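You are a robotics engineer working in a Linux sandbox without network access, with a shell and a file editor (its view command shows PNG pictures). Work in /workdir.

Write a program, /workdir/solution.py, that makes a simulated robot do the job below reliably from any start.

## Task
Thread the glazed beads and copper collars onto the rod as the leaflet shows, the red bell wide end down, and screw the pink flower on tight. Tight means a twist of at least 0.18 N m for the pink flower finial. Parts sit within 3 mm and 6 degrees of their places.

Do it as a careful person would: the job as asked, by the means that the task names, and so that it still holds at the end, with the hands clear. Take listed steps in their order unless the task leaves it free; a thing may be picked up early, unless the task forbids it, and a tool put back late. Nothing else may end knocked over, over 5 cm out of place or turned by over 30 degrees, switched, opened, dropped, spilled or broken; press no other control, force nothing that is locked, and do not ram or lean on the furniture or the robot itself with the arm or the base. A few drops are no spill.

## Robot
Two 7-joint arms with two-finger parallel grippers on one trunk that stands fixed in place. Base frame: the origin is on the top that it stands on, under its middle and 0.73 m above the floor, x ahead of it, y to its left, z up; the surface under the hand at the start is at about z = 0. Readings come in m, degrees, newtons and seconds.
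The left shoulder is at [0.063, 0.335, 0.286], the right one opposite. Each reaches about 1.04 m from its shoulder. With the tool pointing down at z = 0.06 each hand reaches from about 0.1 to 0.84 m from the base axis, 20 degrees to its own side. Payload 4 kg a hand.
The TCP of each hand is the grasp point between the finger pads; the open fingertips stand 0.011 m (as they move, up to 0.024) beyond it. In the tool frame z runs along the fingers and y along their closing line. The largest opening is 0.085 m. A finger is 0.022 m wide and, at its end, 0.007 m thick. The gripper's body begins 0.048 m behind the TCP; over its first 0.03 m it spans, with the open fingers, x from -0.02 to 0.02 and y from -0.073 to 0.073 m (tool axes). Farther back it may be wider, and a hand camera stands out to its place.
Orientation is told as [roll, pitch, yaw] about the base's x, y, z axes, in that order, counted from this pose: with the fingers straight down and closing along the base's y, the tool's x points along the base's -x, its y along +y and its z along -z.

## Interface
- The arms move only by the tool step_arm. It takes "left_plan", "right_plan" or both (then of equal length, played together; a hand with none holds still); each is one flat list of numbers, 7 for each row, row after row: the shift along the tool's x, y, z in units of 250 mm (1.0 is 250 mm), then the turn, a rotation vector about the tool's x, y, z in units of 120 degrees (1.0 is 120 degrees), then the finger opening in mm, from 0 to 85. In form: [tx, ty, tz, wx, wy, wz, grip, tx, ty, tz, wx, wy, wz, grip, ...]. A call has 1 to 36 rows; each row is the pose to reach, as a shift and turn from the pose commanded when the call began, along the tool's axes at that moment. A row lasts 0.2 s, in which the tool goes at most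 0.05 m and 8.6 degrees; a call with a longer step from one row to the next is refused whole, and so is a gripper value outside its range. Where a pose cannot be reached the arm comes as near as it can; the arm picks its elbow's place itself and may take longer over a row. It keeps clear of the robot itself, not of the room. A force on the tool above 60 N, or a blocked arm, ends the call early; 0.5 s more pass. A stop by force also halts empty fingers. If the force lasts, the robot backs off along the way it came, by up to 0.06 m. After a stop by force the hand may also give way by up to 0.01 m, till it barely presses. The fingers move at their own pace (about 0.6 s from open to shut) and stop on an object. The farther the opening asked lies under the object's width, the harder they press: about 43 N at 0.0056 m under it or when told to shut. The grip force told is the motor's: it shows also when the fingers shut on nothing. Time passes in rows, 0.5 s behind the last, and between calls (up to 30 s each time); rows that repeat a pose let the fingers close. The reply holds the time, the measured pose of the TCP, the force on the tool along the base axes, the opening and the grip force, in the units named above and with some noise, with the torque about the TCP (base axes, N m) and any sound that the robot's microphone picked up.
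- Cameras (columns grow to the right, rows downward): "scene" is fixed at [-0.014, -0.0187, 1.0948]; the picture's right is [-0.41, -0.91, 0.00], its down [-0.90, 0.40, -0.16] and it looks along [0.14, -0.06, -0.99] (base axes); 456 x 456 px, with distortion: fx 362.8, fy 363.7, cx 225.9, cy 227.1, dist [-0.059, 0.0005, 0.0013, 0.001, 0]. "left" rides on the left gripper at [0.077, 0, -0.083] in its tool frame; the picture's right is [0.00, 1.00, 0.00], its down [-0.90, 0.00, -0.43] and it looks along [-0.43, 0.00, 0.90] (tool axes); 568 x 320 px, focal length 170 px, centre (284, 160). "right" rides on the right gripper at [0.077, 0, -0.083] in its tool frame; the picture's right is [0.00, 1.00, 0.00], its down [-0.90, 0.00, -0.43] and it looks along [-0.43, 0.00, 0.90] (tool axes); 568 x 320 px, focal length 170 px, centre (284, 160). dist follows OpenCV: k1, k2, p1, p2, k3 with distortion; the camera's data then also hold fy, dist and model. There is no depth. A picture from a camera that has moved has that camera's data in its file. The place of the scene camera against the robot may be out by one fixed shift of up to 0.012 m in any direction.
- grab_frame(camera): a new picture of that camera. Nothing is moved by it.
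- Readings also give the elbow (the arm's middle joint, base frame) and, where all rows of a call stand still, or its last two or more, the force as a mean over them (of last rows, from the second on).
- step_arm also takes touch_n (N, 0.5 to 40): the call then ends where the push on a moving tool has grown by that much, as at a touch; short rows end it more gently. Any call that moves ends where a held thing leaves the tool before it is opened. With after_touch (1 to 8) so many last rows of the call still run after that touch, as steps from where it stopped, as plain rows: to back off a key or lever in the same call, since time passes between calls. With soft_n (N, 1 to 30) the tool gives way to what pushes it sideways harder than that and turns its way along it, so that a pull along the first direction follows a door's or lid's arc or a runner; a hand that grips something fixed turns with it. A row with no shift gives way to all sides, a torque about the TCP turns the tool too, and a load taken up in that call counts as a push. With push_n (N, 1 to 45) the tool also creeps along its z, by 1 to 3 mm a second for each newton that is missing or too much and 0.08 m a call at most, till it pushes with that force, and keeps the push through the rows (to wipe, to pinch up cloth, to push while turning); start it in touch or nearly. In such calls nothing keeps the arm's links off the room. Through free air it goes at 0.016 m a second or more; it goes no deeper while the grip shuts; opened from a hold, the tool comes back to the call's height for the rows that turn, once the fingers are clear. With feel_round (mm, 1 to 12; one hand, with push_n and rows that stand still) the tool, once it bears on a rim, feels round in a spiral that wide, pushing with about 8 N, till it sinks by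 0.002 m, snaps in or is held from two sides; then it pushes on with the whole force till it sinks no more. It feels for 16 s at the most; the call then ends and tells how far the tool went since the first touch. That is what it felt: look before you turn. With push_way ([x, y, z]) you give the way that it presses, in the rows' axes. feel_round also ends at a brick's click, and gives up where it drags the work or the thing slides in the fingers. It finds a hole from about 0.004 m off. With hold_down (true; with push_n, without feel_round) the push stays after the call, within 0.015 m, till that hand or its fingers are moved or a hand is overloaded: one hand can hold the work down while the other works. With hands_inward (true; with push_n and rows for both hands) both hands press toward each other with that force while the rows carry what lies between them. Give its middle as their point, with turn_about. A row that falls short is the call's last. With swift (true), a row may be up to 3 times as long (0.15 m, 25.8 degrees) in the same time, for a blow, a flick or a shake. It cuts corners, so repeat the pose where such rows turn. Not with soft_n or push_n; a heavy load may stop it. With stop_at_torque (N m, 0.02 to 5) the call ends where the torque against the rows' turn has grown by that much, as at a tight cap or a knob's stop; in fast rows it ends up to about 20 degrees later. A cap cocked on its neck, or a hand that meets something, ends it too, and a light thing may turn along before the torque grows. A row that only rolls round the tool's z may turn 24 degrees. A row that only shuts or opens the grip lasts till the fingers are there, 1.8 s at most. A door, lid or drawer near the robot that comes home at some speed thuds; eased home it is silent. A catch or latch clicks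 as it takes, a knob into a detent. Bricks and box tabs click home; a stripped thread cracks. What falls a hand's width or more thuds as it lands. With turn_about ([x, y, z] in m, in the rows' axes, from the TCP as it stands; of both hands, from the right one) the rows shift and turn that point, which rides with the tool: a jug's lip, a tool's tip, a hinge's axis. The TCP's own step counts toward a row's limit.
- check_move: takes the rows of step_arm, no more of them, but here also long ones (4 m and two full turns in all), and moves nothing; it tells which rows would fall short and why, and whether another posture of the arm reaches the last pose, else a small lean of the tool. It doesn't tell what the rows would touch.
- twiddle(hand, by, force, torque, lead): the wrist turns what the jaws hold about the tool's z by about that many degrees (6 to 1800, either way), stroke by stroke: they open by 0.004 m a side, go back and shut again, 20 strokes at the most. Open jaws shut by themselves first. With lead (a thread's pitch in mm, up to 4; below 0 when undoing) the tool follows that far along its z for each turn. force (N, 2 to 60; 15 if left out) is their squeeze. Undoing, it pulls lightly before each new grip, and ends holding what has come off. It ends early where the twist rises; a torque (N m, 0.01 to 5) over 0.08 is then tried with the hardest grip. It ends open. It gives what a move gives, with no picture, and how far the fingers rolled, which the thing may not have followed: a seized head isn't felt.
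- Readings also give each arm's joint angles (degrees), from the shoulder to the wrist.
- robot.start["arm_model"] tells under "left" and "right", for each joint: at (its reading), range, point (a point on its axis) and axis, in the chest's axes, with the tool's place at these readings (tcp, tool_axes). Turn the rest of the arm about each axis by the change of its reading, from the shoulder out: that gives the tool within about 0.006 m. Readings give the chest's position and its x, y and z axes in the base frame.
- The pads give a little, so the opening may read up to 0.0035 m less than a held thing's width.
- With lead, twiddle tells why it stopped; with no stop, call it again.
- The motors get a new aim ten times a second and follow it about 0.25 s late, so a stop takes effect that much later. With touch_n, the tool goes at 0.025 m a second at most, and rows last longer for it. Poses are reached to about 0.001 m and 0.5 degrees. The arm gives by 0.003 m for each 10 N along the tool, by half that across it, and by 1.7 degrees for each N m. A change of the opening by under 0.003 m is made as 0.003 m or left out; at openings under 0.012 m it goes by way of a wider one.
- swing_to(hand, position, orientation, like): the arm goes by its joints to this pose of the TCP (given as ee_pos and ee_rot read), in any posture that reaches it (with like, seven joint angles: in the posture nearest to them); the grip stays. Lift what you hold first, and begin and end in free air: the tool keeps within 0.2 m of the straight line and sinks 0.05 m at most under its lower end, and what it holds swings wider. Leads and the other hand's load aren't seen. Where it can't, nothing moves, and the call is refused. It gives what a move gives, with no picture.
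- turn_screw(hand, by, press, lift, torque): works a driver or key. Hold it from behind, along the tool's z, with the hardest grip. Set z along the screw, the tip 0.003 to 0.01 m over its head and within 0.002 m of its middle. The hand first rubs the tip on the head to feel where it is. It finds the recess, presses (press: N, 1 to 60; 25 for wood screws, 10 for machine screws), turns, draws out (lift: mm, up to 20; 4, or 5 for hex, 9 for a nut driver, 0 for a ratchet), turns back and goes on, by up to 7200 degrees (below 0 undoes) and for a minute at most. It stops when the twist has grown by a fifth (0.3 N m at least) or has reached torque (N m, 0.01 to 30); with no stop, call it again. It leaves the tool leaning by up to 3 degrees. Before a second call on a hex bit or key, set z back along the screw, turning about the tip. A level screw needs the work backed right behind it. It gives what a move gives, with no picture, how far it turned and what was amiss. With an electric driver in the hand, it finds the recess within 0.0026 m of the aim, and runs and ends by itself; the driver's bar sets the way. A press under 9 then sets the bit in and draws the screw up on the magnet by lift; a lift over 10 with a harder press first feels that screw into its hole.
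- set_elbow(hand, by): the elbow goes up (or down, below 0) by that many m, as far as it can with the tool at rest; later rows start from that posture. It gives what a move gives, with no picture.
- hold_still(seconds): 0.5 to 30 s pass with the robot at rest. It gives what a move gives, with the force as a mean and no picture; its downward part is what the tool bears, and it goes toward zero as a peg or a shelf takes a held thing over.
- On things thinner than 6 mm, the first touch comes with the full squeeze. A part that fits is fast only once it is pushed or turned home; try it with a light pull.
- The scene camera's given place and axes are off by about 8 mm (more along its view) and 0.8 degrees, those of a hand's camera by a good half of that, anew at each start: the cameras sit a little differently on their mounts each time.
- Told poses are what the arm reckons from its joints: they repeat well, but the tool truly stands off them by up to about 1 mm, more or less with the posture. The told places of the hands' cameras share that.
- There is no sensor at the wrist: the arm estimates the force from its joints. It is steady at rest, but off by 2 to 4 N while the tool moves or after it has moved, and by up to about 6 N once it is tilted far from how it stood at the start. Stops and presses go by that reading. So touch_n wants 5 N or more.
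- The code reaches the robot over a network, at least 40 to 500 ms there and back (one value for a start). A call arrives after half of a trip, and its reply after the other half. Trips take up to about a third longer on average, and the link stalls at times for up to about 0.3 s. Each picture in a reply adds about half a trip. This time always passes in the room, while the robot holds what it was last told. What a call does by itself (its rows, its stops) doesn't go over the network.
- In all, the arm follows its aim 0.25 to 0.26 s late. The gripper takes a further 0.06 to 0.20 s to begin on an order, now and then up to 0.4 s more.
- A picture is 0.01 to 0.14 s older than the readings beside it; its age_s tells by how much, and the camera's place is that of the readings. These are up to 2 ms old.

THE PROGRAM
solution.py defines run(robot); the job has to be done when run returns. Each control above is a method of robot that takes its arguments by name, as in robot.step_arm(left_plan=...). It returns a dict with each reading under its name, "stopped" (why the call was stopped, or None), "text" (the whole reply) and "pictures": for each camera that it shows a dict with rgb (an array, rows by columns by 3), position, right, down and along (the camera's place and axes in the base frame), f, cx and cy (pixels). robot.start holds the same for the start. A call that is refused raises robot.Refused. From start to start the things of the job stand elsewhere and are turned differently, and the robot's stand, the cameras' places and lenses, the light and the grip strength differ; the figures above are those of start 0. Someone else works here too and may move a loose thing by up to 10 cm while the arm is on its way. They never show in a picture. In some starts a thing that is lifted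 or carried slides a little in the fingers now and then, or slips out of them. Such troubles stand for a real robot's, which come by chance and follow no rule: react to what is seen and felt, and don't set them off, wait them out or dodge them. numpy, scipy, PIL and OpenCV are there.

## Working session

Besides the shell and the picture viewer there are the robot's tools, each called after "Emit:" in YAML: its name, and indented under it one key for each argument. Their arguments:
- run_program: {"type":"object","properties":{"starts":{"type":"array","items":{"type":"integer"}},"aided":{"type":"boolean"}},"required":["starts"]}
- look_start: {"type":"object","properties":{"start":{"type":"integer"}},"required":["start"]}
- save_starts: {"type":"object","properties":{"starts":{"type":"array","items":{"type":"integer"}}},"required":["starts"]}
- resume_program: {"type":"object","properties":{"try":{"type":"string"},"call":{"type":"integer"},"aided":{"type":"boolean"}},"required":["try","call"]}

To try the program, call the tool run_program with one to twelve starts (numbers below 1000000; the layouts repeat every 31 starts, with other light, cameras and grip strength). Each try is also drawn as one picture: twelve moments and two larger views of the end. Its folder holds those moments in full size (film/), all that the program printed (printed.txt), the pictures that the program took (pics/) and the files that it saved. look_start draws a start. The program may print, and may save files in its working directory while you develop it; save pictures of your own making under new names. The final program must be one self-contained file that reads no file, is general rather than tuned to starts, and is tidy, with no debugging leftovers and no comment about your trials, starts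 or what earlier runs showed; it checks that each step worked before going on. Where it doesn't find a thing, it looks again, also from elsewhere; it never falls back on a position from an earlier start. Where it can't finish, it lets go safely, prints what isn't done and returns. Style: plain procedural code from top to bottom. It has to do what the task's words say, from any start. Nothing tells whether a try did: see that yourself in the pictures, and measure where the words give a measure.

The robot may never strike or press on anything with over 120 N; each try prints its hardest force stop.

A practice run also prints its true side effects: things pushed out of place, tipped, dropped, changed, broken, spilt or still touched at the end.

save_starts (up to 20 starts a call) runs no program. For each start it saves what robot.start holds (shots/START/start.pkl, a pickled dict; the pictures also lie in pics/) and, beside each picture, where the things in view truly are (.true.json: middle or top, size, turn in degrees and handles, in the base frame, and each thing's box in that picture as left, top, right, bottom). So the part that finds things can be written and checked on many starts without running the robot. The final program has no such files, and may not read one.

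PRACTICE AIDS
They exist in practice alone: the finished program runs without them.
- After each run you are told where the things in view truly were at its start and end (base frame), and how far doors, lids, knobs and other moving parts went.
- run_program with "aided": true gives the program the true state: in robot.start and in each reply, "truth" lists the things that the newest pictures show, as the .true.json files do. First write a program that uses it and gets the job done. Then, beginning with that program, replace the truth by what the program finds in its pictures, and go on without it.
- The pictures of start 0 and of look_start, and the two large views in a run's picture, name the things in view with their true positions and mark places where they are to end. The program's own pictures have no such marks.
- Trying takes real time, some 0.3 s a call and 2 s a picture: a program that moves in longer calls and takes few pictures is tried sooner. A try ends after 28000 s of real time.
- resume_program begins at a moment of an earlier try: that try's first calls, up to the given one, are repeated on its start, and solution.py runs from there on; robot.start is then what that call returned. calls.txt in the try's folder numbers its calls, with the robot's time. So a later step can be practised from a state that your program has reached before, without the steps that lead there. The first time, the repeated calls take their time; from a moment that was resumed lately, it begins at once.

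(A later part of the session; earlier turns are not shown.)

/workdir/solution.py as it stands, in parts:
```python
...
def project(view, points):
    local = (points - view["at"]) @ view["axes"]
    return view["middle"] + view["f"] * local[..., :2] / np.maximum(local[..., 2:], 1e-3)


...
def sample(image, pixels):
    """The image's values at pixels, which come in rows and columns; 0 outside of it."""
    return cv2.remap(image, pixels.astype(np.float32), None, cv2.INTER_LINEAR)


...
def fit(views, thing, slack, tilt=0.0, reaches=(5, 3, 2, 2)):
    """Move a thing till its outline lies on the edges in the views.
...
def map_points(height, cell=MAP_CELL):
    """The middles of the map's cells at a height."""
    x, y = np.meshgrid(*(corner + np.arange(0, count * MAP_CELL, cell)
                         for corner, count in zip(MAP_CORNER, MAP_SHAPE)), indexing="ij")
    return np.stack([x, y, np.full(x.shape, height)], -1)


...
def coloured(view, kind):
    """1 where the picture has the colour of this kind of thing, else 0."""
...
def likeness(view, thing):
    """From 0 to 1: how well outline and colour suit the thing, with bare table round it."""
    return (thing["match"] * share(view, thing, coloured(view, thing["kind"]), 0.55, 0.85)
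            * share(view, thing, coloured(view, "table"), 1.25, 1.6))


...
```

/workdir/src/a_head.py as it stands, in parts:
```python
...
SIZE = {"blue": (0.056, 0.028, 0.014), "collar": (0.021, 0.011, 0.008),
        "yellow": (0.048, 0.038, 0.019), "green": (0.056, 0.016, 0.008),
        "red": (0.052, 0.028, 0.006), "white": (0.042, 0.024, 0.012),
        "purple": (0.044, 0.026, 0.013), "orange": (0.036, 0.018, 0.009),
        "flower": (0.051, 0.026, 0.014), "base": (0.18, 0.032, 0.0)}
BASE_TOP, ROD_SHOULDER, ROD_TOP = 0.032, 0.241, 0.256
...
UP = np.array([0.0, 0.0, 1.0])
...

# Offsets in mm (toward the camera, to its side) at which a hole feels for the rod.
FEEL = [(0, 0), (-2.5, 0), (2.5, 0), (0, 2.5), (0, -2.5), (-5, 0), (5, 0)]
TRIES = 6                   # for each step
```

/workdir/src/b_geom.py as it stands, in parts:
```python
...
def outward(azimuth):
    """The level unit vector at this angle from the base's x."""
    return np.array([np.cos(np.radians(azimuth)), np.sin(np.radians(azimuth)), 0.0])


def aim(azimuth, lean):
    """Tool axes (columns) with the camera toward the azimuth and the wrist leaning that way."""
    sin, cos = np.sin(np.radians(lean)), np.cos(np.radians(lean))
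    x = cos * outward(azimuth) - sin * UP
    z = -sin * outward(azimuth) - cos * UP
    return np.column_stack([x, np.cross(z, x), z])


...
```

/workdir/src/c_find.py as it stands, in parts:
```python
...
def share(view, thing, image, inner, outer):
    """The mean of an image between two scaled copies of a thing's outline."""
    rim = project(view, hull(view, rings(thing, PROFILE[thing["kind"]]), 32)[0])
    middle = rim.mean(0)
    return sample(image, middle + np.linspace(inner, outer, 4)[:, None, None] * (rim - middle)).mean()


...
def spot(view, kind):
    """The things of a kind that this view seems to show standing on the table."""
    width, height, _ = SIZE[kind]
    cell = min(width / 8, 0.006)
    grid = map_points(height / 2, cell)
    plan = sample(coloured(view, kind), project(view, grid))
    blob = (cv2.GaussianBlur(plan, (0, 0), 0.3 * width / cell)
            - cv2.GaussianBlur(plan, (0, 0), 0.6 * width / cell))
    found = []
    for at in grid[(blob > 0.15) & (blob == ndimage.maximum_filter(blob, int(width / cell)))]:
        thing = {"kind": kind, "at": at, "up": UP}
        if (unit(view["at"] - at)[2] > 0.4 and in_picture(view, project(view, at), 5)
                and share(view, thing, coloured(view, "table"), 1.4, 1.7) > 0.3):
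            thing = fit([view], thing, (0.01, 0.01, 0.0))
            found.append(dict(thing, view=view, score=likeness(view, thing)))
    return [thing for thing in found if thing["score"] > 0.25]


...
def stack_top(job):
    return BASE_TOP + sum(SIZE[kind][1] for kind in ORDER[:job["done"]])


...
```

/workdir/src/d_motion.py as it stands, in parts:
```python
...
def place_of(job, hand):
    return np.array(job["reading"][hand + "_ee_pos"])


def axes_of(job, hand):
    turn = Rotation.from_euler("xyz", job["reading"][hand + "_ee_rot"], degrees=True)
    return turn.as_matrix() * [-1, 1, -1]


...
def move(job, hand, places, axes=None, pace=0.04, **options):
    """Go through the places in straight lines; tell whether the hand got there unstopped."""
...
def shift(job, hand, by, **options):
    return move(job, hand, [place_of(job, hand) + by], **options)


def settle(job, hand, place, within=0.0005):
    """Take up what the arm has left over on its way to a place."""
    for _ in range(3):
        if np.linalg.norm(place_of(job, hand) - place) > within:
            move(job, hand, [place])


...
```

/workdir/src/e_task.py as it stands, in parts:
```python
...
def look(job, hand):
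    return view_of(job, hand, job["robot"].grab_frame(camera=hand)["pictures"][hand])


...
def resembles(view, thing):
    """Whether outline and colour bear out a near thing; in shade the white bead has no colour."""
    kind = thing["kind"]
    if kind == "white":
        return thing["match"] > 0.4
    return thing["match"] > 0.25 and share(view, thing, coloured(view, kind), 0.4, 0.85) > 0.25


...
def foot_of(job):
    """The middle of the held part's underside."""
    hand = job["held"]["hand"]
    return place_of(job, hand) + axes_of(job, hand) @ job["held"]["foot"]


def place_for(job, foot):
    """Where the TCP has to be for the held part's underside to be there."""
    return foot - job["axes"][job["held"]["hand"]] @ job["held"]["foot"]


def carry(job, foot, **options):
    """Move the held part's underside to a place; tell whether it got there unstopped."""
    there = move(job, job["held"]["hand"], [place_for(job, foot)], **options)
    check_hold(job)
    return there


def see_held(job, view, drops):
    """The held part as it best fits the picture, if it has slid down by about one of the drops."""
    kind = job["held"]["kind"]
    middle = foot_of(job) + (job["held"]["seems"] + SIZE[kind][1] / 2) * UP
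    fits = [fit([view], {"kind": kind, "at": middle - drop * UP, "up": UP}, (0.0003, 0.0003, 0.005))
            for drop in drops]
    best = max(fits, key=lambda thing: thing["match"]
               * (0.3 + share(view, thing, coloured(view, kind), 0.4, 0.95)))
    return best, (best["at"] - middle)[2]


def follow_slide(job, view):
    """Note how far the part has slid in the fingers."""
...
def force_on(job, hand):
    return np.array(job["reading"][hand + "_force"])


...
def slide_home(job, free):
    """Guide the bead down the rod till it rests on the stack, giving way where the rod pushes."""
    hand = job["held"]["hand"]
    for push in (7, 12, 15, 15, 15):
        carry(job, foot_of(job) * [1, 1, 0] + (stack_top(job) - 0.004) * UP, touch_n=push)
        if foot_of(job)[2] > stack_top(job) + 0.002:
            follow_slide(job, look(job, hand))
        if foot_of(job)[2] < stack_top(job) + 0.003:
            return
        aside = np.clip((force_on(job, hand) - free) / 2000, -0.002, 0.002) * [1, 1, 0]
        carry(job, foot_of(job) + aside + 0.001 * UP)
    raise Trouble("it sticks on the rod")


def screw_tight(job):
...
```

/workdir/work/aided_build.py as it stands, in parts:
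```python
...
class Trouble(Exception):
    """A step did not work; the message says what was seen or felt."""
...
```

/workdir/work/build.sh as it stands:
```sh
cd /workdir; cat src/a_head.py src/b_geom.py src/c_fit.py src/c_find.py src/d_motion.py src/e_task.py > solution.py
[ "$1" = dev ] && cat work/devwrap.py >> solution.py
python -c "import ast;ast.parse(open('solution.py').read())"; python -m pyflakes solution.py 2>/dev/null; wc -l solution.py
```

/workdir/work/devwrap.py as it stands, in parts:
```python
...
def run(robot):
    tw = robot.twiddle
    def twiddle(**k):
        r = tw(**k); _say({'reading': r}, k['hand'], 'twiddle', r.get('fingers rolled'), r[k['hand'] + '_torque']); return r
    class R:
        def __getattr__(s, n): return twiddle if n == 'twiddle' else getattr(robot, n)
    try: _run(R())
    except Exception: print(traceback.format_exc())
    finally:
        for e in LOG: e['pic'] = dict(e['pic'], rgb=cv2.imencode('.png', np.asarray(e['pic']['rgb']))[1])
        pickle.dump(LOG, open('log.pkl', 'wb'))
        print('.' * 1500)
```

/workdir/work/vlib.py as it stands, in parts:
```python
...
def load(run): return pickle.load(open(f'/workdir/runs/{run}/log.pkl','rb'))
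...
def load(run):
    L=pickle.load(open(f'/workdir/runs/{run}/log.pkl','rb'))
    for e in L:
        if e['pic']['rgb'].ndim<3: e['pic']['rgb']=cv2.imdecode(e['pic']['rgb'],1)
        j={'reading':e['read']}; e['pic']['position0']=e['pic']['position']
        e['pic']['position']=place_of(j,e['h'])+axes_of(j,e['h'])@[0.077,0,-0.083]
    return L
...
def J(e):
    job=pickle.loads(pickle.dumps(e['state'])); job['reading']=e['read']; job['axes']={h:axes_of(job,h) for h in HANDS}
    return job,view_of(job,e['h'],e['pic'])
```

```bash
cd /workdir; awk '$2>1105 && $2<1114' runs/014_start11/calls.txt; cat > work/q.py <<'E'
exec(open('/workdir/work/vlib.py').read())
for run,sl in (('014_start11',slice(147,162)),):
  for e in load(run)[sl]:
    job,view=J(e); kind='base'; width,height,_=SIZE[kind]; cell=0.006; grid=map_points(height/2,cell)
    plan=sample(coloured(view,kind),project(view,grid)); blob=(cv2.GaussianBlur(plan,(0,0),0.3*width/cell)-cv2.GaussianBlur(plan,(0,0),0.6*width/cell))
    pk=blob==ndimage.maximum_filter(blob,int(width/cell)); d=np.linalg.norm(grid[pk]-job['base']['at'],axis=1); i=d.argmin()
    t=dict(job['base'],at=grid[pk][i])
    print('%.2f %.3f'%(blob[pk][i],d[i]),[round(likeness(view,fit([view],t,(0.02,0.02,0),reaches=r)),2) for r in((5,3,2,2),(12,8,5,3,2,2))])
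print(load('014_start11')[139]['state']['held'])
E
python work/q.py; cat src/a_head.py src/b_geom.py src/d_motion.py > solution.py; cat >> solution.py <<'E'
def run(robot):
    job={'robot':robot,'reading':robot.hold_still(seconds=0.5),'opening':{'left':85.,'right':39.}}
    job['axes']={'left':axes_of(job,'left'),'right':aim(0,0)}
    h='right'; c=np.array([0.2785,-0.0817,0.2832])
    move(job,h,[c+0.008*UP],pace=0.02)
    for dx,dy in [(x,0) for x in (0,-1,-2,-3,1,2,3)]+[(0,y) for y in (-1,-2,-3,1,2,3)]:
        p=c+np.array([dx,dy,0])/1000
        move(job,h,[p]); a=place_of(job,h); settle(job,h,p,0.0003); b=place_of(job,h)
        move(job,h,[p-0.013*UP],touch_n=7); q=place_of(job,h)
        print(dx,dy,(1000*(a-p)).round(1),(1000*(b-p)).round(1),(1000*(q-c)).round(1),job['reading'][h+'_force'])
        shift(job,h,(c[2]-q[2])*UP)
    for dx,dy in [(2.5,0),(-2,2.5),(0,-3.5)]:
        p=c+np.array([dx,dy,0])/1000
        move(job,h,[p]); move(job,h,[p-0.013*UP],touch_n=7); q=place_of(job,h); t=job['reading']['clock']
        r=job['reading']=robot.step_arm(right_plan=[0,0,0,0,0,0,39.]*3,push_n=8,feel_round=5)
        print('feel',(1000*(q-c)).round(1),(1000*(place_of(job,h)-c)).round(1),round(r['clock']-t,1),r[h+'_force'],r['stopped'],r['text'][:200].replace('\n',' '))
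        shift(job,h,(c[2]-place_of(job,h)[2])*UP)
E
```

```text
534 1105.8 s step_arm
535 1105.8 s grab_frame
536 1106.8 s step_arm
537 1107.0 s grab_frame
538 1108.5 s step_arm
539 1109.3 s step_arm
540 1110.0 s step_arm
541 1110.8 s step_arm
542 1111.6 s step_arm
543 1112.8 s step_arm
544 1112.8 s grab_frame
545 1113.7 s step_arm
0.32 0.024 [np.float32(0.54), np.float32(0.64)]
0.30 0.027 [np.float32(0.15), np.float32(0.64)]
0.30 0.028 [np.float32(0.11), np.float32(0.61)]
0.34 0.024 [np.float32(0.63), np.float32(0.63)]
0.12 0.154 [np.float32(0.02), np.float32(0.02)]
0.19 0.046 [np.float32(0.01), np.float32(0.02)]
0.31 0.030 [np.float32(0.07), np.float32(0.12)]
0.32 0.028 [np.float32(0.08), np.float32(0.65)]
0.31 0.031 [np.float32(0.04), np.float32(0.23)]
0.00 0.003 [np.float32(0.0), np.float32(0.0)]
0.32 0.024 [np.float32(0.55), np.float32(0.71)]
0.30 0.027 [np.float32(0.15), np.float32(0.64)]
0.30 0.028 [np.float32(0.09), np.float32(0.63)]
0.33 0.023 [np.float32(0.65), np.float32(0.64)]
0.12 0.154 [np.float32(0.02), np.float32(0.02)]
{'kind': 'flower', 'hand': 'right', 'lean': 0.0, 'foot': array([-0.  , -0.  ,  0.02]), 'seems': np.float64(0.0003305303291861062)}
```

Emit:
resume_program:
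  try: "014_start11"
  call: 537
  aided: true

```text
start 11: the program ran to its end; ended at 1214 s after 86 calls; force stops 0; side effects: totem finial is still touched; totem yellow does not stay where it was left; totem does not stay where it was left; totem green does not stay where it was left; totem blue does not stay where it was left; totem orange does not stay where it was left; picture: runs/015_start11/film.png
truly, at the start (base frame, m): blue fluted bead middle [0.528, 0.037, 0.014], turned 106.0 degrees; copper collar middle [0.131, -0.116, 0.006], turned -116.0 degrees; yellow round bead middle [0.042, 0.102, 0.019], turned -41.0 degrees; green flat bead middle [0.355, -0.348, 0.008], turned -151.0 degrees; copper collar middle [0.13, -0.017, 0.006], turned -69.0 degrees; red bell bead middle [0.17, 0.247, 0.014], turned -83.0 degrees; white grooved bead middle [0.534, -0.214, 0.012], turned -145.0 degrees; copper collar middle [0.125, -0.2, 0.006], turned 131.0 degrees; purple barrel bead middle [0.218, 0.093, 0.013], turned 161.0 degrees; orange small bead middle [0.194, -0.191, 0.009], turned 134.0 degrees; pink flower finial middle [0.426, -0.239, 0.013], turned 168.0 degrees; totem leaflet middle [0.298, -0.514, 0.133], turned 135.0 degrees; totem base middle [0.279, -0.081, 0.128], turned 135.0 degrees
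truly, at the end (base frame, m): blue fluted bead middle [0.278, -0.085, 0.048], turned -26.0 degrees; yellow round bead middle [0.278, -0.087, 0.092], turned 76.0 degrees; green flat bead middle [0.277, -0.088, 0.119], turned -92.0 degrees; red bell bead middle [0.276, -0.088, 0.152], turned 99.0 degrees; white grooved bead middle [0.276, -0.089, 0.178], turned 162.0 degrees; purple barrel bead middle [0.275, -0.09, 0.214], turned 141.0 degrees; orange small bead middle [0.274, -0.09, 0.236], turned 27.0 degrees; pink flower finial middle [0.272, -0.09, 0.268], turned 157.0 degrees; totem base middle [0.277, -0.088, 0.13], turned 132.0 degrees; glaze jar middle [-0.018, -0.237, 0.053], turned 149.0 degrees; glaze jar middle [-0.11, -0.166, 0.053], turned 135.0 degrees
0 0 [ 0.   0.2 -0.4] [0.2 0.  0.3] [  0.6   1.  -10.1] [-1.2, -0.1, 4.4]
-1 0 [-0.2 -0.3 -0.2] [ 0.  -0.2  0.4] [-1.3  0.9 -4.6] [-1.5, 0.6, 2.6]
-2 0 [ 0.1  0.9 -0.3] [ 0.4 -0.2  0.5] [-1.9  0.4 -4.5] [-0.6, 0.6, 2.5]
-3 0 [ 0.5  0.1 -0.3] [-0.3  0.   0.5] [-2.7  0.5 -4.5] [-0.5, 0.2, 2.7]
1 0 [ 0.2  0.7 -0.3] [-0.2  0.4 -0.9] [ 1.2  0.4 -4.8] [-2.8, -1.7, 1.6]
2 0 [ 0.5 -0.2 -0.5] [ 0.3 -0.2  0.1] [ 2.7  1.1 -4.5] [0.1, 0.8, 2.2]
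3 0 [ 0.3  0.5 -0.1] [ 0.4 -0.6  0.4] [ 3.6  0.7 -4.5] [-0.1, 0.9, 2.1]
0 -1 [-0.2  0.  -0.2] [-0.2  0.  -0.2] [  0.7  -0.7 -10.4] [-0.4, 1.9, 2.8]
0 -2 [ 0.1 -0.2  0.1] [ 0.1 -0.2  0.1] [  0.6  -1.1 -10.1] [0.7, 0.0, 1.6]
0 -3 [ 0.8 -0.3 -0.5] [ 0.   0.2 -0.2] [  0.8  -1.8 -10. ] [-0.4, 0.9, 1.5]
0 1 [ 0.6 -0.6 -0.5] [-0.5 -0.5 -0.1] [-0.1  0.8 -4.1] [-0.2, 1.1, 2.0]
0 2 [-0.1 -0.3 -0.4] [ 1.1  0.3 -0.3] [ 0.7  2.1 -4.2] [-1.3, 0.6, 1.0]
0 3 [-0.5  0.2 -0.2] [-0.4 -0.  -0.7] [-0.4  3.4 -4.1] [-0.4, 0.6, 2.8]
feel [ 3.  -0.1 -4.2] [ 0.6 -1.8 -9.9] 5.1 [0.5, 0.4, 3.4] stopped in row 3 (right hand): it sank and bears again, or is held from two sides; the commanded pose is now the measured one clock: 1173.4 left_ee_pos: [0.2005, 0.5806, 0.4203] left_ee_rot: [0.1, 4.9, -120.2] left_force: [-0.6, 0.3, 0.5] left_mean force: [-0.67, 0.17, 0.52] left_torque: [0.06, -0.05, -0.29] left_width: 0.05
feel [-1.7  3.  -3.9] [-1.  -0.8 -7.4] 17.1 [-9.1, -1.3, 7.1] None clock: 1193.3 left_ee_pos: [0.2004, 0.5806, 0.4203] left_ee_rot: [0.1, 4.9, -120.2] left_force: [-0.8, 0.5, 0.7] left_mean force: [-0.78, 0.4, 0.71] left_torque: [0.03, -0.09, -0.3] left_width: 0.0516
feel [ 0.8 -2.8 -4. ] [-5.5 -7.4 -7.9] 17.2 [10.5, 1.9, 8.5] None clock: 1213.1 left_ee_pos: [0.2005, 0.5806, 0.4202] left_ee_rot: [0.1, 4.9, -120.2] left_force: [-0.6, 0.4, 0.9] left_mean force: [-0.73, 0.42, 0.81] left_torque: [0.05, -0.07, -0.3] left_width: 0.051
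```

```bash
cd /workdir; python - <<'E'
def sub(p,a,b):
    s=open(p).read(); assert s.count(a)==1,(p,a,s.count(a)); open(p,'w').write(s.replace(a,b))
sub('src/a_head.py','''# Offsets in mm (toward the camera, to its side) at which a hole feels for the rod.
FEEL = [(0, 0), (-2.5, 0), (2.5, 0), (0, 2.5), (0, -2.5), (-5, 0), (5, 0)]
''','''# Where a hole feels for the rod: so many steps from the tip as seen, at an angle to the camera.
FEEL = [(0.0, 0)] + [(steps, turn + angle) for steps, turn in ((1.0, 0), (1.7, 30), (2.0, 0))
                     for angle in (0, 180, 60, 240, 120, 300)]
''')
sub('src/c_find.py','''            thing = fit([view], thing, (0.01, 0.01, 0.0))
''','''            thing = fit([view], thing, (0.01, 0.01, 0.0),
                        reaches=(12, 8, 5, 3, 2, 2) if kind == "base" else (5, 3, 2, 2))
''')
sub('src/e_task.py','''    best = max(fits, key=lambda thing: thing["match"]
               * (0.3 + share(view, thing, coloured(view, kind), 0.4, 0.95)))
''','''    colour = coloured(view, kind)
    best = max(fits, key=lambda thing: thing["match"] + share(view, thing, colour, 0.7, 0.95)
               - share(view, thing, colour, 1.08, 1.4))
''')
sub('src/e_task.py','0.4, 0.85) > 0.25','0.4, 0.85) > 0.15')
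sub('src/e_task.py','''    hand = job["held"]["hand"]
    for along, aside in FEEL:
        above = tip + (along * outward(azimuth) + aside * outward(azimuth + 90)) / 1000
        carry(job, above + 0.012 * UP, touch_n=8)
        settle(job, hand, place_for(job, above + 0.012 * UP))
        carry(job, above + 0.004 * UP, touch_n=8)
        free = force_on(job, hand)
        if carry(job, above - 0.009 * UP, touch_n=7):
            return free
        follow_slide(job, look(job, hand))
        if foot_of(job)[2] < ROD_TOP - 0.0035:
            return free
        carry(job, foot_of(job) + 0.008 * UP)
''','''    hand, step = job["held"]["hand"], 0.0016 if job["held"]["kind"] == "flower" else 0.003
    for steps, angle in FEEL:
        aimed = tip + steps * step * outward(azimuth + angle)
        carry(job, aimed + 0.004 * UP, touch_n=8)
        free = force_on(job, hand)
        if carry(job, aimed - 0.01 * UP, touch_n=7):
            return free
        follow_slide(job, look(job, hand))
        if foot_of(job)[2] < ROD_TOP - 0.0035:
            return free
        carry(job, foot_of(job) + 0.008 * UP)
''')
sub('src/e_task.py','''        carry(job, foot_of(job) + aside + 0.001 * UP)
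    raise Trouble("it sticks on the rod")
''','''        carry(job, foot_of(job) + aside + 0.001 * UP)
    if foot_of(job)[2] > min(stack_top(job) + 0.02, ROD_SHOULDER):
        raise Trouble("it sticks on the rod")
''')
sub('work/devwrap.py',"'.' * 1500","'.' * 2600")
E
sh work/build.sh dev
```

```text
1129 solution.py
```

Emit:
run_program:
  starts: [4,5,6,7,8,9,10,12,13,14,15,17]
  aided: true

```text
start 4: the program ran to its end; ended at 875 s after 364 calls; force stops 0; side effects: none; picture: runs/016_start4/film.png
truly, at the start (base frame, m): blue fluted bead middle [0.567, 0.328, 0.014], turned 34.0 degrees; copper collar middle [-0.057, 0.134, 0.006], turned -55.0 degrees; yellow round bead middle [0.169, 0.068, 0.019], turned -143.0 degrees; green flat bead middle [0.238, 0.329, 0.008], turned -4.0 degrees; copper collar middle [0.283, -0.046, 0.006], turned -127.0 degrees; red bell bead middle [0.337, -0.111, 0.014], turned -33.0 degrees; white grooved bead middle [0.536, 0.207, 0.012], turned -126.0 degrees; copper collar middle [0.059, 0.072, 0.006], turned -120.0 degrees; purple barrel bead middle [0.109, -0.226, 0.013], turned -138.0 degrees; orange small bead middle [0.353, 0.393, 0.009], turned 14.0 degrees; pink flower finial middle [0.481, 0.271, 0.013], turned -8.0 degrees; glaze jar middle [0.449, -0.159, 0.053], turned -121.0 degrees; glaze jar middle [0.378, -0.251, 0.053], turned -135.0 degrees; totem base middle [0.293, 0.138, 0.128], turned -135.0 degrees; totem leaflet middle [0.726, 0.166, 0.133], turned -141.0 degrees; glaze jar middle [0.297, -0.332, 0.053], turned -149.0 degrees
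truly, at the end (base frame, m): blue fluted bead middle [0.293, 0.137, 0.046], turned -17.0 degrees; yellow round bead middle [0.293, 0.137, 0.09], turned -124.0 degrees; green flat bead middle [0.293, 0.137, 0.117], turned -5.0 degrees; red bell bead middle [0.294, 0.137, 0.15], turned 6.0 degrees; white grooved bead middle [0.293, 0.138, 0.176], turned 173.0 degrees; purple barrel bead middle [0.293, 0.138, 0.211], turned -129.0 degrees; orange small bead middle [0.293, 0.138, 0.233], turned -37.0 degrees; pink flower finial middle [0.293, 0.138, 0.255], turned -138.0 degrees
....................................................................................................................................................................................................................................................................................................................................................................................................................................................................................................................................................................................................................................................................................................................................................................................................................................................................................................................................................................................................................................................................................................................................................................................................................................................................................................................................................................................................................................................................................................................................................................................................................................................................................................................................................................................................................................................................................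...............................................................................................................................................................................................................................................................................................................................................................................................................................................................................................................................................................................................................................................................................................................

start 5: the program ran to its end; ended at 982 s after 387 calls; force stops 0; side effects: none; picture: runs/016_start5/film.png
truly, at the start (base frame, m): blue fluted bead middle [0.251, 0.123, 0.014], turned -39.0 degrees; copper collar middle [0.206, -0.496, 0.006], turned -113.0 degrees; yellow round bead middle [0.5, -0.263, 0.019], turned 140.0 degrees; green flat bead middle [0.327, 0.028, 0.008], turned 18.0 degrees; copper collar middle [0.192, -0.326, 0.006], turned -154.0 degrees; red bell bead middle [0.379, -0.463, 0.014], turned 38.0 degrees; white grooved bead middle [0.44, -0.011, 0.012], turned 141.0 degrees; copper collar middle [0.277, -0.387, 0.006], turned 81.0 degrees; purple barrel bead middle [0.366, -0.57, 0.013], turned 64.0 degrees; orange small bead middle [0.522, -0.352, 0.009], turned 22.0 degrees; pink flower finial middle [0.083, -0.079, 0.013], turned 137.0 degrees; glaze jar middle [0.645, -0.525, 0.053], turned -104.0 degrees; glaze jar middle [0.645, -0.41, 0.053], turned -90.0 degrees; totem base middle [0.31, -0.195, 0.128], turned -90.0 degrees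; totem leaflet middle [0.601, 0.139, 0.133], turned -91.0 degrees; glaze jar middle [0.63, -0.295, 0.053], turned -76.0 degrees
truly, at the end (base frame, m): blue fluted bead middle [0.309, -0.196, 0.046], turned 93.0 degrees; yellow round bead middle [0.309, -0.195, 0.09], turned -43.0 degrees; green flat bead middle [0.309, -0.195, 0.117], turned 13.0 degrees; red bell bead middle [0.31, -0.196, 0.15], turned 102.0 degrees; white grooved bead middle [0.309, -0.195, 0.175], turned 118.0 degrees; purple barrel bead middle [0.31, -0.196, 0.211], turned 132.0 degrees; orange small bead middle [0.31, -0.195, 0.233], turned -80.0 degrees; pink flower finial middle [0.309, -0.196, 0.255], turned 29.0 degrees
.................................................................................................................................................................................................................................................................................................................................................................................................................................................................................................................................................................................................................................................................................................................................................................................................................................................................................................................................................................................................................................................................................................................................................................................................................................................................................................................................................................................................................................................................................................................................................................................................................................................................................................................................................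..................................................................................................................................................................................................................................................................................................................................................................................................................................................................................................................................................................................................................................................................................................................................................................................................................................................

start 6: the program ran to its end; ended at 1014 s after 362 calls; force stops 0; side effects: none; picture: runs/016_start6/film.png
truly, at the start (base frame, m): blue fluted bead middle [0.161, -0.155, 0.014], turned -171.0 degrees; copper collar middle [0.353, -0.342, 0.006], turned -25.0 degrees; yellow round bead middle [0.482, -0.133, 0.019], turned -42.0 degrees; green flat bead middle [0.41, 0.132, 0.008], turned 11.0 degrees; copper collar middle [0.167, -0.222, 0.006], turned 128.0 degrees; red bell bead middle [0.442, -0.418, 0.014], turned 154.0 degrees; white grooved bead middle [0.146, 0.154, 0.012], turned -150.0 degrees; copper collar middle [0.462, -0.037, 0.006], turned -1.0 degrees; purple barrel bead middle [0.369, -0.275, 0.013], turned -36.0 degrees; orange small bead middle [0.294, 0.096, 0.009], turned 32.0 degrees; pink flower finial middle [0.337, 0.32, 0.013], turned 92.0 degrees; glaze jar middle [0.645, -0.425, 0.053], turned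 -104.0 degrees; totem leaflet middle [0.6, 0.23, 0.133], turned -94.0 degrees; glaze jar middle [0.645, -0.31, 0.053], turned -90.0 degrees; totem base middle [0.31, -0.095, 0.128], turned -90.0 degrees; glaze jar middle [0.63, -0.195, 0.053], turned -76.0 degrees
truly, at the end (base frame, m): blue fluted bead middle [0.312, -0.093, 0.046], turned 173.0 degrees; yellow round bead middle [0.313, -0.093, 0.09], turned -39.0 degrees; green flat bead middle [0.313, -0.093, 0.117], turned -53.0 degrees; red bell bead middle [0.312, -0.093, 0.15], turned -162.0 degrees; white grooved bead middle [0.313, -0.093, 0.176], turned 22.0 degrees; purple barrel bead middle [0.312, -0.093, 0.211], turned -173.0 degrees; orange small bead middle [0.313, -0.093, 0.233], turned 14.0 degrees; pink flower finial middle [0.312, -0.093, 0.255], turned -51.0 degrees
..................................................................................................................................................................................................................................................................................................................................................................................................................................................................................................................................................................................................................................................................................................................................................................................................................................................................................................................................................................................................................................................................................................................................................................................................................................................................................................................................................................................................................................................................................................................................................................................................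.................................................................................................................................................................................................................................................................................................................................................................................................................................................................................................................................................................................................................................................................................................................................................................................................................................................................................................................................................................................................

start 7: the program ran to its end; ended at 720 s after 329 calls; force stops 0; side effects: none; picture: runs/016_start7/film.png
truly, at the start (base frame, m): blue fluted bead middle [0.442, 0.475, 0.014], turned -104.0 degrees; copper collar middle [0.206, 0.236, 0.006], turned -84.0 degrees; yellow round bead middle [0.143, -0.017, 0.019], turned -172.0 degrees; green flat bead middle [0.537, 0.284, 0.008], turned -50.0 degrees; copper collar middle [0.128, -0.152, 0.006], turned -109.0 degrees; red bell bead middle [0.046, 0.137, 0.014], turned -29.0 degrees; white grooved bead middle [0.396, 0.058, 0.012], turned -142.0 degrees; copper collar middle [0.169, 0.07, 0.006], turned -120.0 degrees; purple barrel bead middle [0.366, -0.03, 0.013], turned 177.0 degrees; orange small bead middle [0.349, 0.417, 0.009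], turned 124.0 degrees; pink flower finial middle [0.397, 0.26, 0.013], turned -138.0 degrees; glaze jar middle [0.449, -0.159, 0.053], turned -121.0 degrees; totem base middle [0.293, 0.138, 0.128], turned -135.0 degrees; glaze jar middle [0.378, -0.251, 0.053], turned -135.0 degrees; glaze jar middle [0.297, -0.332, 0.053], turned -149.0 degrees
truly, at the end (base frame, m): blue fluted bead middle [0.293, 0.137, 0.046], turned -164.0 degrees; copper collar middle [0.294, 0.138, 0.193], turned -115.0 degrees; yellow round bead middle [0.293, 0.138, 0.09], turned -133.0 degrees; green flat bead middle [0.293, 0.139, 0.117], turned -90.0 degrees; red bell bead middle [0.294, 0.138, 0.15], turned 165.0 degrees; white grooved bead middle [0.294, 0.139, 0.176], turned 65.0 degrees; purple barrel bead middle [0.294, 0.138, 0.211], turned -174.0 degrees; orange small bead middle [0.294, 0.138, 0.233], turned 73.0 degrees; pink flower finial middle [0.293, 0.138, 0.255], turned 112.0 degrees
.................................................................................................................................................................................................................................................................................................................................................................................................................................................................................................................................................................................................................................................................................................................................................................................................................................................................................................................................................................................................................................................................................................................................................................................................................................................................................................................................................................................................................................................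..................................................................................................................................................................................................................................................................................................................................................................................................................................................................................................................................................................................................................................................................................................................................................................................................................................................................................................................................................................................................................................................................................................................................................

start 8: the program ran to its end; ended at 867 s after 337 calls; force stops 0; side effects: none; picture: runs/016_start8/film.png
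truly, at the start (base frame, m): blue fluted bead middle [0.388, 0.272, 0.014], turned -112.0 degrees; copper collar middle [0.059, -0.204, 0.006], turned -21.0 degrees; yellow round bead middle [0.383, -0.408, 0.019], turned 79.0 degrees; green flat bead middle [0.284, 0.042, 0.008], turned -89.0 degrees; copper collar middle [0.347, -0.258, 0.006], turned -155.0 degrees; red bell bead middle [0.5, -0.289, 0.014], turned -56.0 degrees; white grooved bead middle [0.093, 0.167, 0.012], turned -25.0 degrees; copper collar middle [0.169, -0.326, 0.006], turned -109.0 degrees; purple barrel bead middle [0.292, -0.403, 0.013], turned 44.0 degrees; orange small bead middle [0.128, -0.038, 0.009], turned 6.0 degrees; pink flower finial middle [0.258, 0.182, 0.013], turned 58.0 degrees; glaze jar middle [0.645, -0.31, 0.053], turned -90.0 degrees; glaze jar middle [0.63, -0.195, 0.053], turned -76.0 degrees; glaze jar middle [0.645, -0.425, 0.053], turned -104.0 degrees; totem base middle [0.31, -0.095, 0.128], turned -90.0 degrees; totem leaflet middle [0.601, 0.234, 0.133], turned -91.0 degrees
truly, at the end (base frame, m): blue fluted bead middle [0.31, -0.097, 0.046], turned -133.0 degrees; yellow round bead middle [0.311, -0.097, 0.09], turned 149.0 degrees; green flat bead middle [0.31, -0.097, 0.117], turned -81.0 degrees; red bell bead middle [0.31, -0.097, 0.15], turned -157.0 degrees; white grooved bead middle [0.311, -0.096, 0.176], turned 162.0 degrees; purple barrel bead middle [0.311, -0.097, 0.211], turned -88.0 degrees; orange small bead middle [0.311, -0.096, 0.233], turned 14.0 degrees; pink flower finial middle [0.31, -0.096, 0.255], turned -42.0 degrees
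................................................................................................................................................................................................................................................................................................................................................................................................................................................................................................................................................................................................................................................................................................................................................................................................................................................................................................................................................................................................................................................................................................................................................................................................................................................................................................................................................................................................................................................................................................................................................................................................................................................................................................................................................................................................................................................................................................................................................................................................................................................................................................................................................................................................................................................................................................................................................................................................................................................................................................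...................................................................................................

start 9: the program ran to its end; ended at 790 s after 331 calls; force stops 0; side effects: none; picture: runs/016_start9/film.png
truly, at the start (base frame, m): blue fluted bead middle [0.402, 0.247, 0.014], turned 66.0 degrees; copper collar middle [0.504, -0.388, 0.006], turned 38.0 degrees; yellow round bead middle [0.245, -0.271, 0.019], turned 94.0 degrees; copper collar middle [0.332, -0.411, 0.006], turned 109.0 degrees; red bell bead middle [0.358, -0.251, 0.014], turned -150.0 degrees; white grooved bead middle [0.325, 0.19, 0.012], turned 171.0 degrees; copper collar middle [0.435, -0.363, 0.006], turned 27.0 degrees; purple barrel bead middle [0.256, -0.398, 0.013], turned 39.0 degrees; orange small bead middle [0.211, 0.109, 0.009], turned 116.0 degrees; pink flower finial middle [0.343, 0.356, 0.013], turned 175.0 degrees; totem leaflet middle [0.604, 0.169, 0.133], turned -89.0 degrees; glaze jar middle [0.645, -0.31, 0.053], turned -90.0 degrees; glaze jar middle [0.63, -0.195, 0.053], turned -76.0 degrees; glaze jar middle [0.645, -0.425, 0.053], turned -104.0 degrees; totem base middle [0.31, -0.095, 0.128], turned -90.0 degrees
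truly, at the end (base frame, m): blue fluted bead middle [0.31, -0.094, 0.046], turned 32.0 degrees; copper collar middle [0.311, -0.094, 0.193], turned 62.0 degrees; yellow round bead middle [0.31, -0.095, 0.09], turned -1.0 degrees; green flat bead middle [0.309, -0.095, 0.117], turned -85.0 degrees; red bell bead middle [0.31, -0.095, 0.15], turned 57.0 degrees; white grooved bead middle [0.31, -0.095, 0.176], turned 126.0 degrees; purple barrel bead middle [0.31, -0.095, 0.211], turned 4.0 degrees; orange small bead middle [0.31, -0.095, 0.233], turned 90.0 degrees; pink flower finial middle [0.31, -0.094, 0.255], turned 47.0 degrees
........................................................................................................................................................................................................................................................................................................................................................................................................................................................................................................................................................................................................................................................................................................................................................................................................................................................................................................................................................................................................................................................................................................................................................................................................................................................................................................................................................................................................................................................................................................................................................................................................................................................................................................................................................................................................................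...........................................................................................................................................................................................................................................................................................................................................................................................................................................................................................................................................................................................................................................................................................................................................................................

start 10: the program ran to its end; ended at 1705 s after 616 calls; force stops 0; side effects: none; picture: runs/016_start10/film.png
truly, at the start (base frame, m): blue fluted bead middle [0.356, 0.185, 0.014], turned -158.0 degrees; copper collar middle [0.325, 0.03, 0.006], turned 110.0 degrees; yellow round bead middle [0.343, -0.379, 0.019], turned -64.0 degrees; green flat bead middle [0.264, 0.307, 0.008], turned -163.0 degrees; copper collar middle [0.446, -0.248, 0.006], turned 175.0 degrees; red bell bead middle [0.343, -0.276, 0.014], turned -166.0 degrees; white grooved bead middle [0.452, 0.184, 0.012], turned 150.0 degrees; copper collar middle [0.305, 0.079, 0.006], turned 148.0 degrees; purple barrel bead middle [0.139, -0.096, 0.013], turned -163.0 degrees; orange small bead middle [0.497, -0.13, 0.009], turned 169.0 degrees; pink flower finial middle [0.439, 0.318, 0.013], turned 147.0 degrees; totem leaflet middle [0.604, 0.17, 0.133], turned -87.0 degrees; totem base middle [0.31, -0.095, 0.128], turned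 -90.0 degrees; glaze jar middle [0.63, -0.195, 0.053], turned -76.0 degrees; glaze jar middle [0.645, -0.31, 0.053], turned -90.0 degrees; glaze jar middle [0.645, -0.425, 0.053], turned -104.0 degrees
truly, at the end (base frame, m): blue fluted bead middle [0.31, -0.095, 0.046], turned 172.0 degrees; yellow round bead middle [0.31, -0.095, 0.09], turned 4.0 degrees; green flat bead middle [0.309, -0.094, 0.117], turned 36.0 degrees; red bell bead middle [0.31, -0.095, 0.15], turned 31.0 degrees; white grooved bead middle [0.309, -0.094, 0.176], turned 120.0 degrees; purple barrel bead middle [0.31, -0.095, 0.211], turned -174.0 degrees; orange small bead middle [0.31, -0.095, 0.233], turned 59.0 degrees; pink flower finial middle [0.31, -0.095, 0.255], turned -104.0 degrees
..........................................................................................................................................................................................................................................................................................................................................................................................................................................................................................................................................................................................................................................................................................................................................................................................................................................................................................................................................................................................................................................................................................................................................................................................................................................................................................................................................................................................................................................................................................................................................................................................................................................................................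.........................................................................................................................................................................................................................................................................................................................................................................................................................................................................................................................................................................................................................................................................................................................................................................................................................................................................................................................

start 12: the program ran to its end; ended at 987 s after 410 calls; force stops 0; side effects: none; picture: runs/016_start12/film.png
truly, at the start (base frame, m): blue fluted bead middle [0.119, 0.013, 0.014], turned 94.0 degrees; copper collar middle [0.462, -0.191, 0.006], turned 173.0 degrees; yellow round bead middle [0.197, -0.267, 0.019], turned 50.0 degrees; green flat bead middle [0.38, 0.254, 0.008], turned 115.0 degrees; copper collar middle [0.416, -0.255, 0.006], turned -173.0 degrees; red bell bead middle [0.179, -0.459, 0.014], turned -134.0 degrees; white grooved bead middle [0.42, 0.078, 0.012], turned 15.0 degrees; copper collar middle [0.346, 0.092, 0.006], turned -110.0 degrees; purple barrel bead middle [0.411, -0.499, 0.013], turned -128.0 degrees; orange small bead middle [0.248, 0.322, 0.009], turned -39.0 degrees; pink flower finial middle [0.173, 0.183, 0.013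], turned 156.0 degrees; glaze jar middle [0.645, -0.425, 0.053], turned -104.0 degrees; glaze jar middle [0.645, -0.31, 0.053], turned -90.0 degrees; totem leaflet middle [0.61, 0.208, 0.133], turned -91.0 degrees; totem base middle [0.31, -0.095, 0.128], turned -90.0 degrees; glaze jar middle [0.63, -0.195, 0.053], turned -76.0 degrees
truly, at the end (base frame, m): blue fluted bead middle [0.311, -0.096, 0.046], turned -117.0 degrees; yellow round bead middle [0.311, -0.095, 0.09], turned 85.0 degrees; green flat bead middle [0.31, -0.095, 0.117], turned 85.0 degrees; red bell bead middle [0.311, -0.096, 0.15], turned 4.0 degrees; white grooved bead middle [0.311, -0.096, 0.176], turned 4.0 degrees; purple barrel bead middle [0.31, -0.096, 0.211], turned -54.0 degrees; orange small bead middle [0.311, -0.096, 0.233], turned 158.0 degrees; pink flower finial middle [0.31, -0.095, 0.255], turned 26.0 degrees
.................................................................................................................................................................................................................................................................................................................................................................................................................................................................................................................................................................................................................................................................................................................................................................................................................................................................................................................................................................................................................................................................................................................................................................................................................................................................................................................................................................................................................................................................................................................................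..................................................................................................................................................................................................................................................................................................................................................................................................................................................................................................................................................................................................................................................................................................................................................................................................................................................................................................................................................................................................................................................................

start 13: the program ran to its end; ended at 986 s after 360 calls; force stops 0; side effects: none; picture: runs/016_start13/film.png
truly, at the start (base frame, m): blue fluted bead middle [0.124, -0.011, 0.014], turned 15.0 degrees; copper collar middle [0.454, -0.204, 0.006], turned 150.0 degrees; yellow round bead middle [0.529, -0.482, 0.019], turned 90.0 degrees; green flat bead middle [0.421, -0.031, 0.008], turned 58.0 degrees; copper collar middle [0.29, -0.485, 0.006], turned -2.0 degrees; red bell bead middle [0.464, -0.382, 0.014], turned 61.0 degrees; white grooved bead middle [0.273, -0.028, 0.012], turned -7.0 degrees; copper collar middle [0.241, -0.428, 0.006], turned -75.0 degrees; purple barrel bead middle [0.203, -0.338, 0.013], turned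 -156.0 degrees; orange small bead middle [0.234, 0.149, 0.009], turned 129.0 degrees; pink flower finial middle [0.425, 0.102, 0.013], turned -43.0 degrees; glaze jar middle [0.645, -0.525, 0.053], turned -104.0 degrees; totem leaflet middle [0.613, 0.099, 0.133], turned -89.0 degrees; glaze jar middle [0.645, -0.41, 0.053], turned -90.0 degrees; glaze jar middle [0.63, -0.295, 0.053], turned -76.0 degrees; totem base middle [0.31, -0.195, 0.128], turned -90.0 degrees
truly, at the end (base frame, m): blue fluted bead middle [0.309, -0.193, 0.046], turned 54.0 degrees; yellow round bead middle [0.309, -0.193, 0.09], turned -163.0 degrees; green flat bead middle [0.309, -0.192, 0.117], turned -145.0 degrees; red bell bead middle [0.31, -0.193, 0.15], turned 88.0 degrees; white grooved bead middle [0.309, -0.193, 0.176], turned -19.0 degrees; purple barrel bead middle [0.309, -0.193, 0.211], turned -29.0 degrees; orange small bead middle [0.309, -0.193, 0.233], turned 57.0 degrees; pink flower finial middle [0.309, -0.193, 0.255], turned -9.0 degrees
.....................................................................................................................................................................................................................................................................................................................................................................................................................................................................................................................................................................................................................................................................................................................................................................................................................................................................................................................................................................................................................................................................................................................................................................................................................................................................................................................................................................................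..............................................................................................................................................................................................................................................................................................................................................................................................................................................................................................................................................................................................................................................................................................................................................................................................................................................................................................................................................................................................................................................................................................................................................................................................................

start 14: the program ran to its end; ended at 1026 s after 376 calls; force stops 0; side effects: none; picture: runs/016_start14/film.png
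truly, at the start (base frame, m): blue fluted bead middle [0.155, -0.013, 0.014], turned 48.0 degrees; copper collar middle [0.336, -0.479, 0.006], turned -134.0 degrees; yellow round bead middle [0.151, -0.158, 0.019], turned -5.0 degrees; green flat bead middle [0.178, 0.108, 0.008], turned 151.0 degrees; copper collar middle [0.444, -0.295, 0.006], turned -170.0 degrees; red bell bead middle [0.361, -0.317, 0.014], turned 100.0 degrees; white grooved bead middle [0.28, 0.154, 0.012], turned 121.0 degrees; copper collar middle [0.435, -0.206, 0.006], turned -106.0 degrees; orange small bead middle [0.476, -0.069, 0.009], turned 0.0 degrees; pink flower finial middle [0.318, 0.239, 0.013], turned -9.0 degrees; totem leaflet middle [0.531, 0.21, 0.133], turned -85.0 degrees; glaze jar middle [0.645, -0.31, 0.053], turned -90.0 degrees; glaze jar middle [0.63, -0.195, 0.053], turned -76.0 degrees; glaze jar middle [0.645, -0.425, 0.053], turned -104.0 degrees; totem base middle [0.31, -0.095, 0.128], turned -90.0 degrees
truly, at the end (base frame, m): blue fluted bead middle [0.31, -0.095, 0.046], turned -143.0 degrees; yellow round bead middle [0.31, -0.095, 0.09], turned -26.0 degrees; green flat bead middle [0.311, -0.096, 0.117], turned 122.0 degrees; red bell bead middle [0.311, -0.096, 0.15], turned -41.0 degrees; white grooved bead middle [0.311, -0.095, 0.176], turned 81.0 degrees; purple barrel bead middle [0.311, -0.095, 0.211], turned -58.0 degrees; orange small bead middle [0.311, -0.095, 0.233], turned -130.0 degrees; pink flower finial middle [0.31, -0.095, 0.255], turned -168.0 degrees
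................................................................................................................................................................................................................................................................................................................................................................................................................................................................................................................................................................................................................................................................................................................................................................................................................................................................................................................................................................................................................................................................................................................................................................................................................................................................................................................................................................................................................................................................................................................................................................................................................................................................................................................................................................................................................................................................................................................................................................................................................................................................................................................................................................................................................................................................................................................................................................................................................................................................................................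...................................................................................................

start 15: the program ran to its end; ended at 581 s after 233 calls; force stops 0; side effects: none; picture: runs/016_start15/film.png
truly, at the start (base frame, m): blue fluted bead middle [0.577, 0.404, 0.014], turned -51.0 degrees; copper collar middle [0.452, 0.224, 0.006], turned 94.0 degrees; yellow round bead middle [0.378, -0.044, 0.019], turned 149.0 degrees; green flat bead middle [0.385, 0.291, 0.008], turned 32.0 degrees; copper collar middle [0.128, 0.114, 0.006], turned -144.0 degrees; red bell bead middle [0.107, -0.102, 0.014], turned -160.0 degrees; white grooved bead middle [0.48, 0.279, 0.012], turned 54.0 degrees; copper collar middle [0.056, 0.112, 0.006], turned 116.0 degrees; purple barrel bead middle [0.167, 0.01, 0.013], turned 32.0 degrees; orange small bead middle [0.497, 0.195, 0.009], turned 147.0 degrees; pink flower finial middle [0.421, 0.07, 0.013], turned -54.0 degrees; glaze jar middle [0.449, -0.159, 0.053], turned -121.0 degrees; totem base middle [0.293, 0.138, 0.128], turned -135.0 degrees; totem leaflet middle [0.66, 0.091, 0.133], turned -134.0 degrees; glaze jar middle [0.378, -0.251, 0.053], turned -135.0 degrees; glaze jar middle [0.297, -0.332, 0.053], turned -149.0 degrees
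truly, at the end (base frame, m): blue fluted bead middle [0.294, 0.138, 0.046], turned -105.0 degrees; copper collar middle [0.452, 0.224, 0.006], turned 94.0 degrees; yellow round bead middle [0.441, -0.045, 0.019], turned 150.0 degrees; green flat bead middle [0.385, 0.291, 0.008], turned 32.0 degrees; copper collar middle [0.294, 0.137, 0.066], turned 65.0 degrees; red bell bead middle [0.107, -0.102, 0.014], turned -160.0 degrees; white grooved bead middle [0.48, 0.279, 0.012], turned 54.0 degrees; copper collar middle [0.056, 0.112, 0.006], turned 116.0 degrees; purple barrel bead middle [0.167, 0.01, 0.013], turned 32.0 degrees; orange small bead middle [0.497, 0.195, 0.009], turned 147.0 degrees; pink flower finial middle [0.421, 0.07, 0.013], turned -54.0 degrees
................................................................................................................................................................................................................................................................................................................................................................................................................................................................................................................................................................................................................................................................................................................................................................................................................................................................................................................................................................................................................................................................................................................................................................................................................................................................................................................................................................................................................................................................................................................................................................................................................................................................................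...................................................................................................................................................................................................................................................................................................................................................................................................................................................................................................................................................................................................................................................................................................................................................................................................................................................................................................................

start 17: the program ran to its end; ended at 3264 s after 1284 calls; force stops 0; side effects: totem finial was dropped, not set down; picture: runs/016_start17/film.png
truly, at the start (base frame, m): blue fluted bead middle [0.225, 0.03, 0.014], turned 69.0 degrees; copper collar middle [0.151, -0.293, 0.006], turned 135.0 degrees; yellow round bead middle [0.165, -0.374, 0.019], turned -1.0 degrees; green flat bead middle [0.17, 0.139, 0.008], turned -82.0 degrees; copper collar middle [0.349, -0.452, 0.006], turned -44.0 degrees; red bell bead middle [0.296, -0.392, 0.014], turned 81.0 degrees; white grooved bead middle [0.302, -0.011, 0.012], turned 166.0 degrees; copper collar middle [0.045, -0.463, 0.006], turned 169.0 degrees; purple barrel bead middle [0.077, -0.124, 0.013], turned -83.0 degrees; orange small bead middle [0.283, -0.313, 0.009], turned 17.0 degrees; pink flower finial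 middle [0.308, 0.154, 0.013], turned 16.0 degrees; glaze jar middle [0.595, -0.475, 0.053], turned -104.0 degrees; totem base middle [0.26, -0.145, 0.128], turned -90.0 degrees; totem leaflet middle [0.547, 0.149, 0.133], turned -88.0 degrees; glaze jar middle [0.58, -0.245, 0.053], turned -76.0 degrees; glaze jar middle [0.595, -0.36, 0.053], turned -90.0 degrees
truly, at the end (base frame, m): blue fluted bead middle [0.259, -0.145, 0.046], turned -117.0 degrees; yellow round bead middle [0.26, -0.145, 0.09], turned 7.0 degrees; green flat bead middle [0.261, -0.145, 0.117], turned -132.0 degrees; red bell bead middle [0.26, -0.145, 0.159], turned 72.0 degrees; white grooved bead middle [0.26, -0.145, 0.185], turned 48.0 degrees; purple barrel bead middle [0.26, -0.146, 0.221], turned 153.0 degrees; orange small bead middle [0.26, -0.145, 0.243], turned 169.0 degrees; pink flower finial middle [0.702, -0.123, 0.013], turned 94.0 degrees
...................................................................................................................................................................................................................................................................................................................................................................................................................................................................................................................................................................................................................................................................................................................................................................................................................................................................................................................................................................................................................................................................................................................................................................................................................................................................................................................................................................................................................................................................................................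................................................................................................................................................................................................................................................................................................................................................................................................................................................................................................................................................................................................................................................................................................................................................................................................................................................................................................................................................................................................................................................................................................
```

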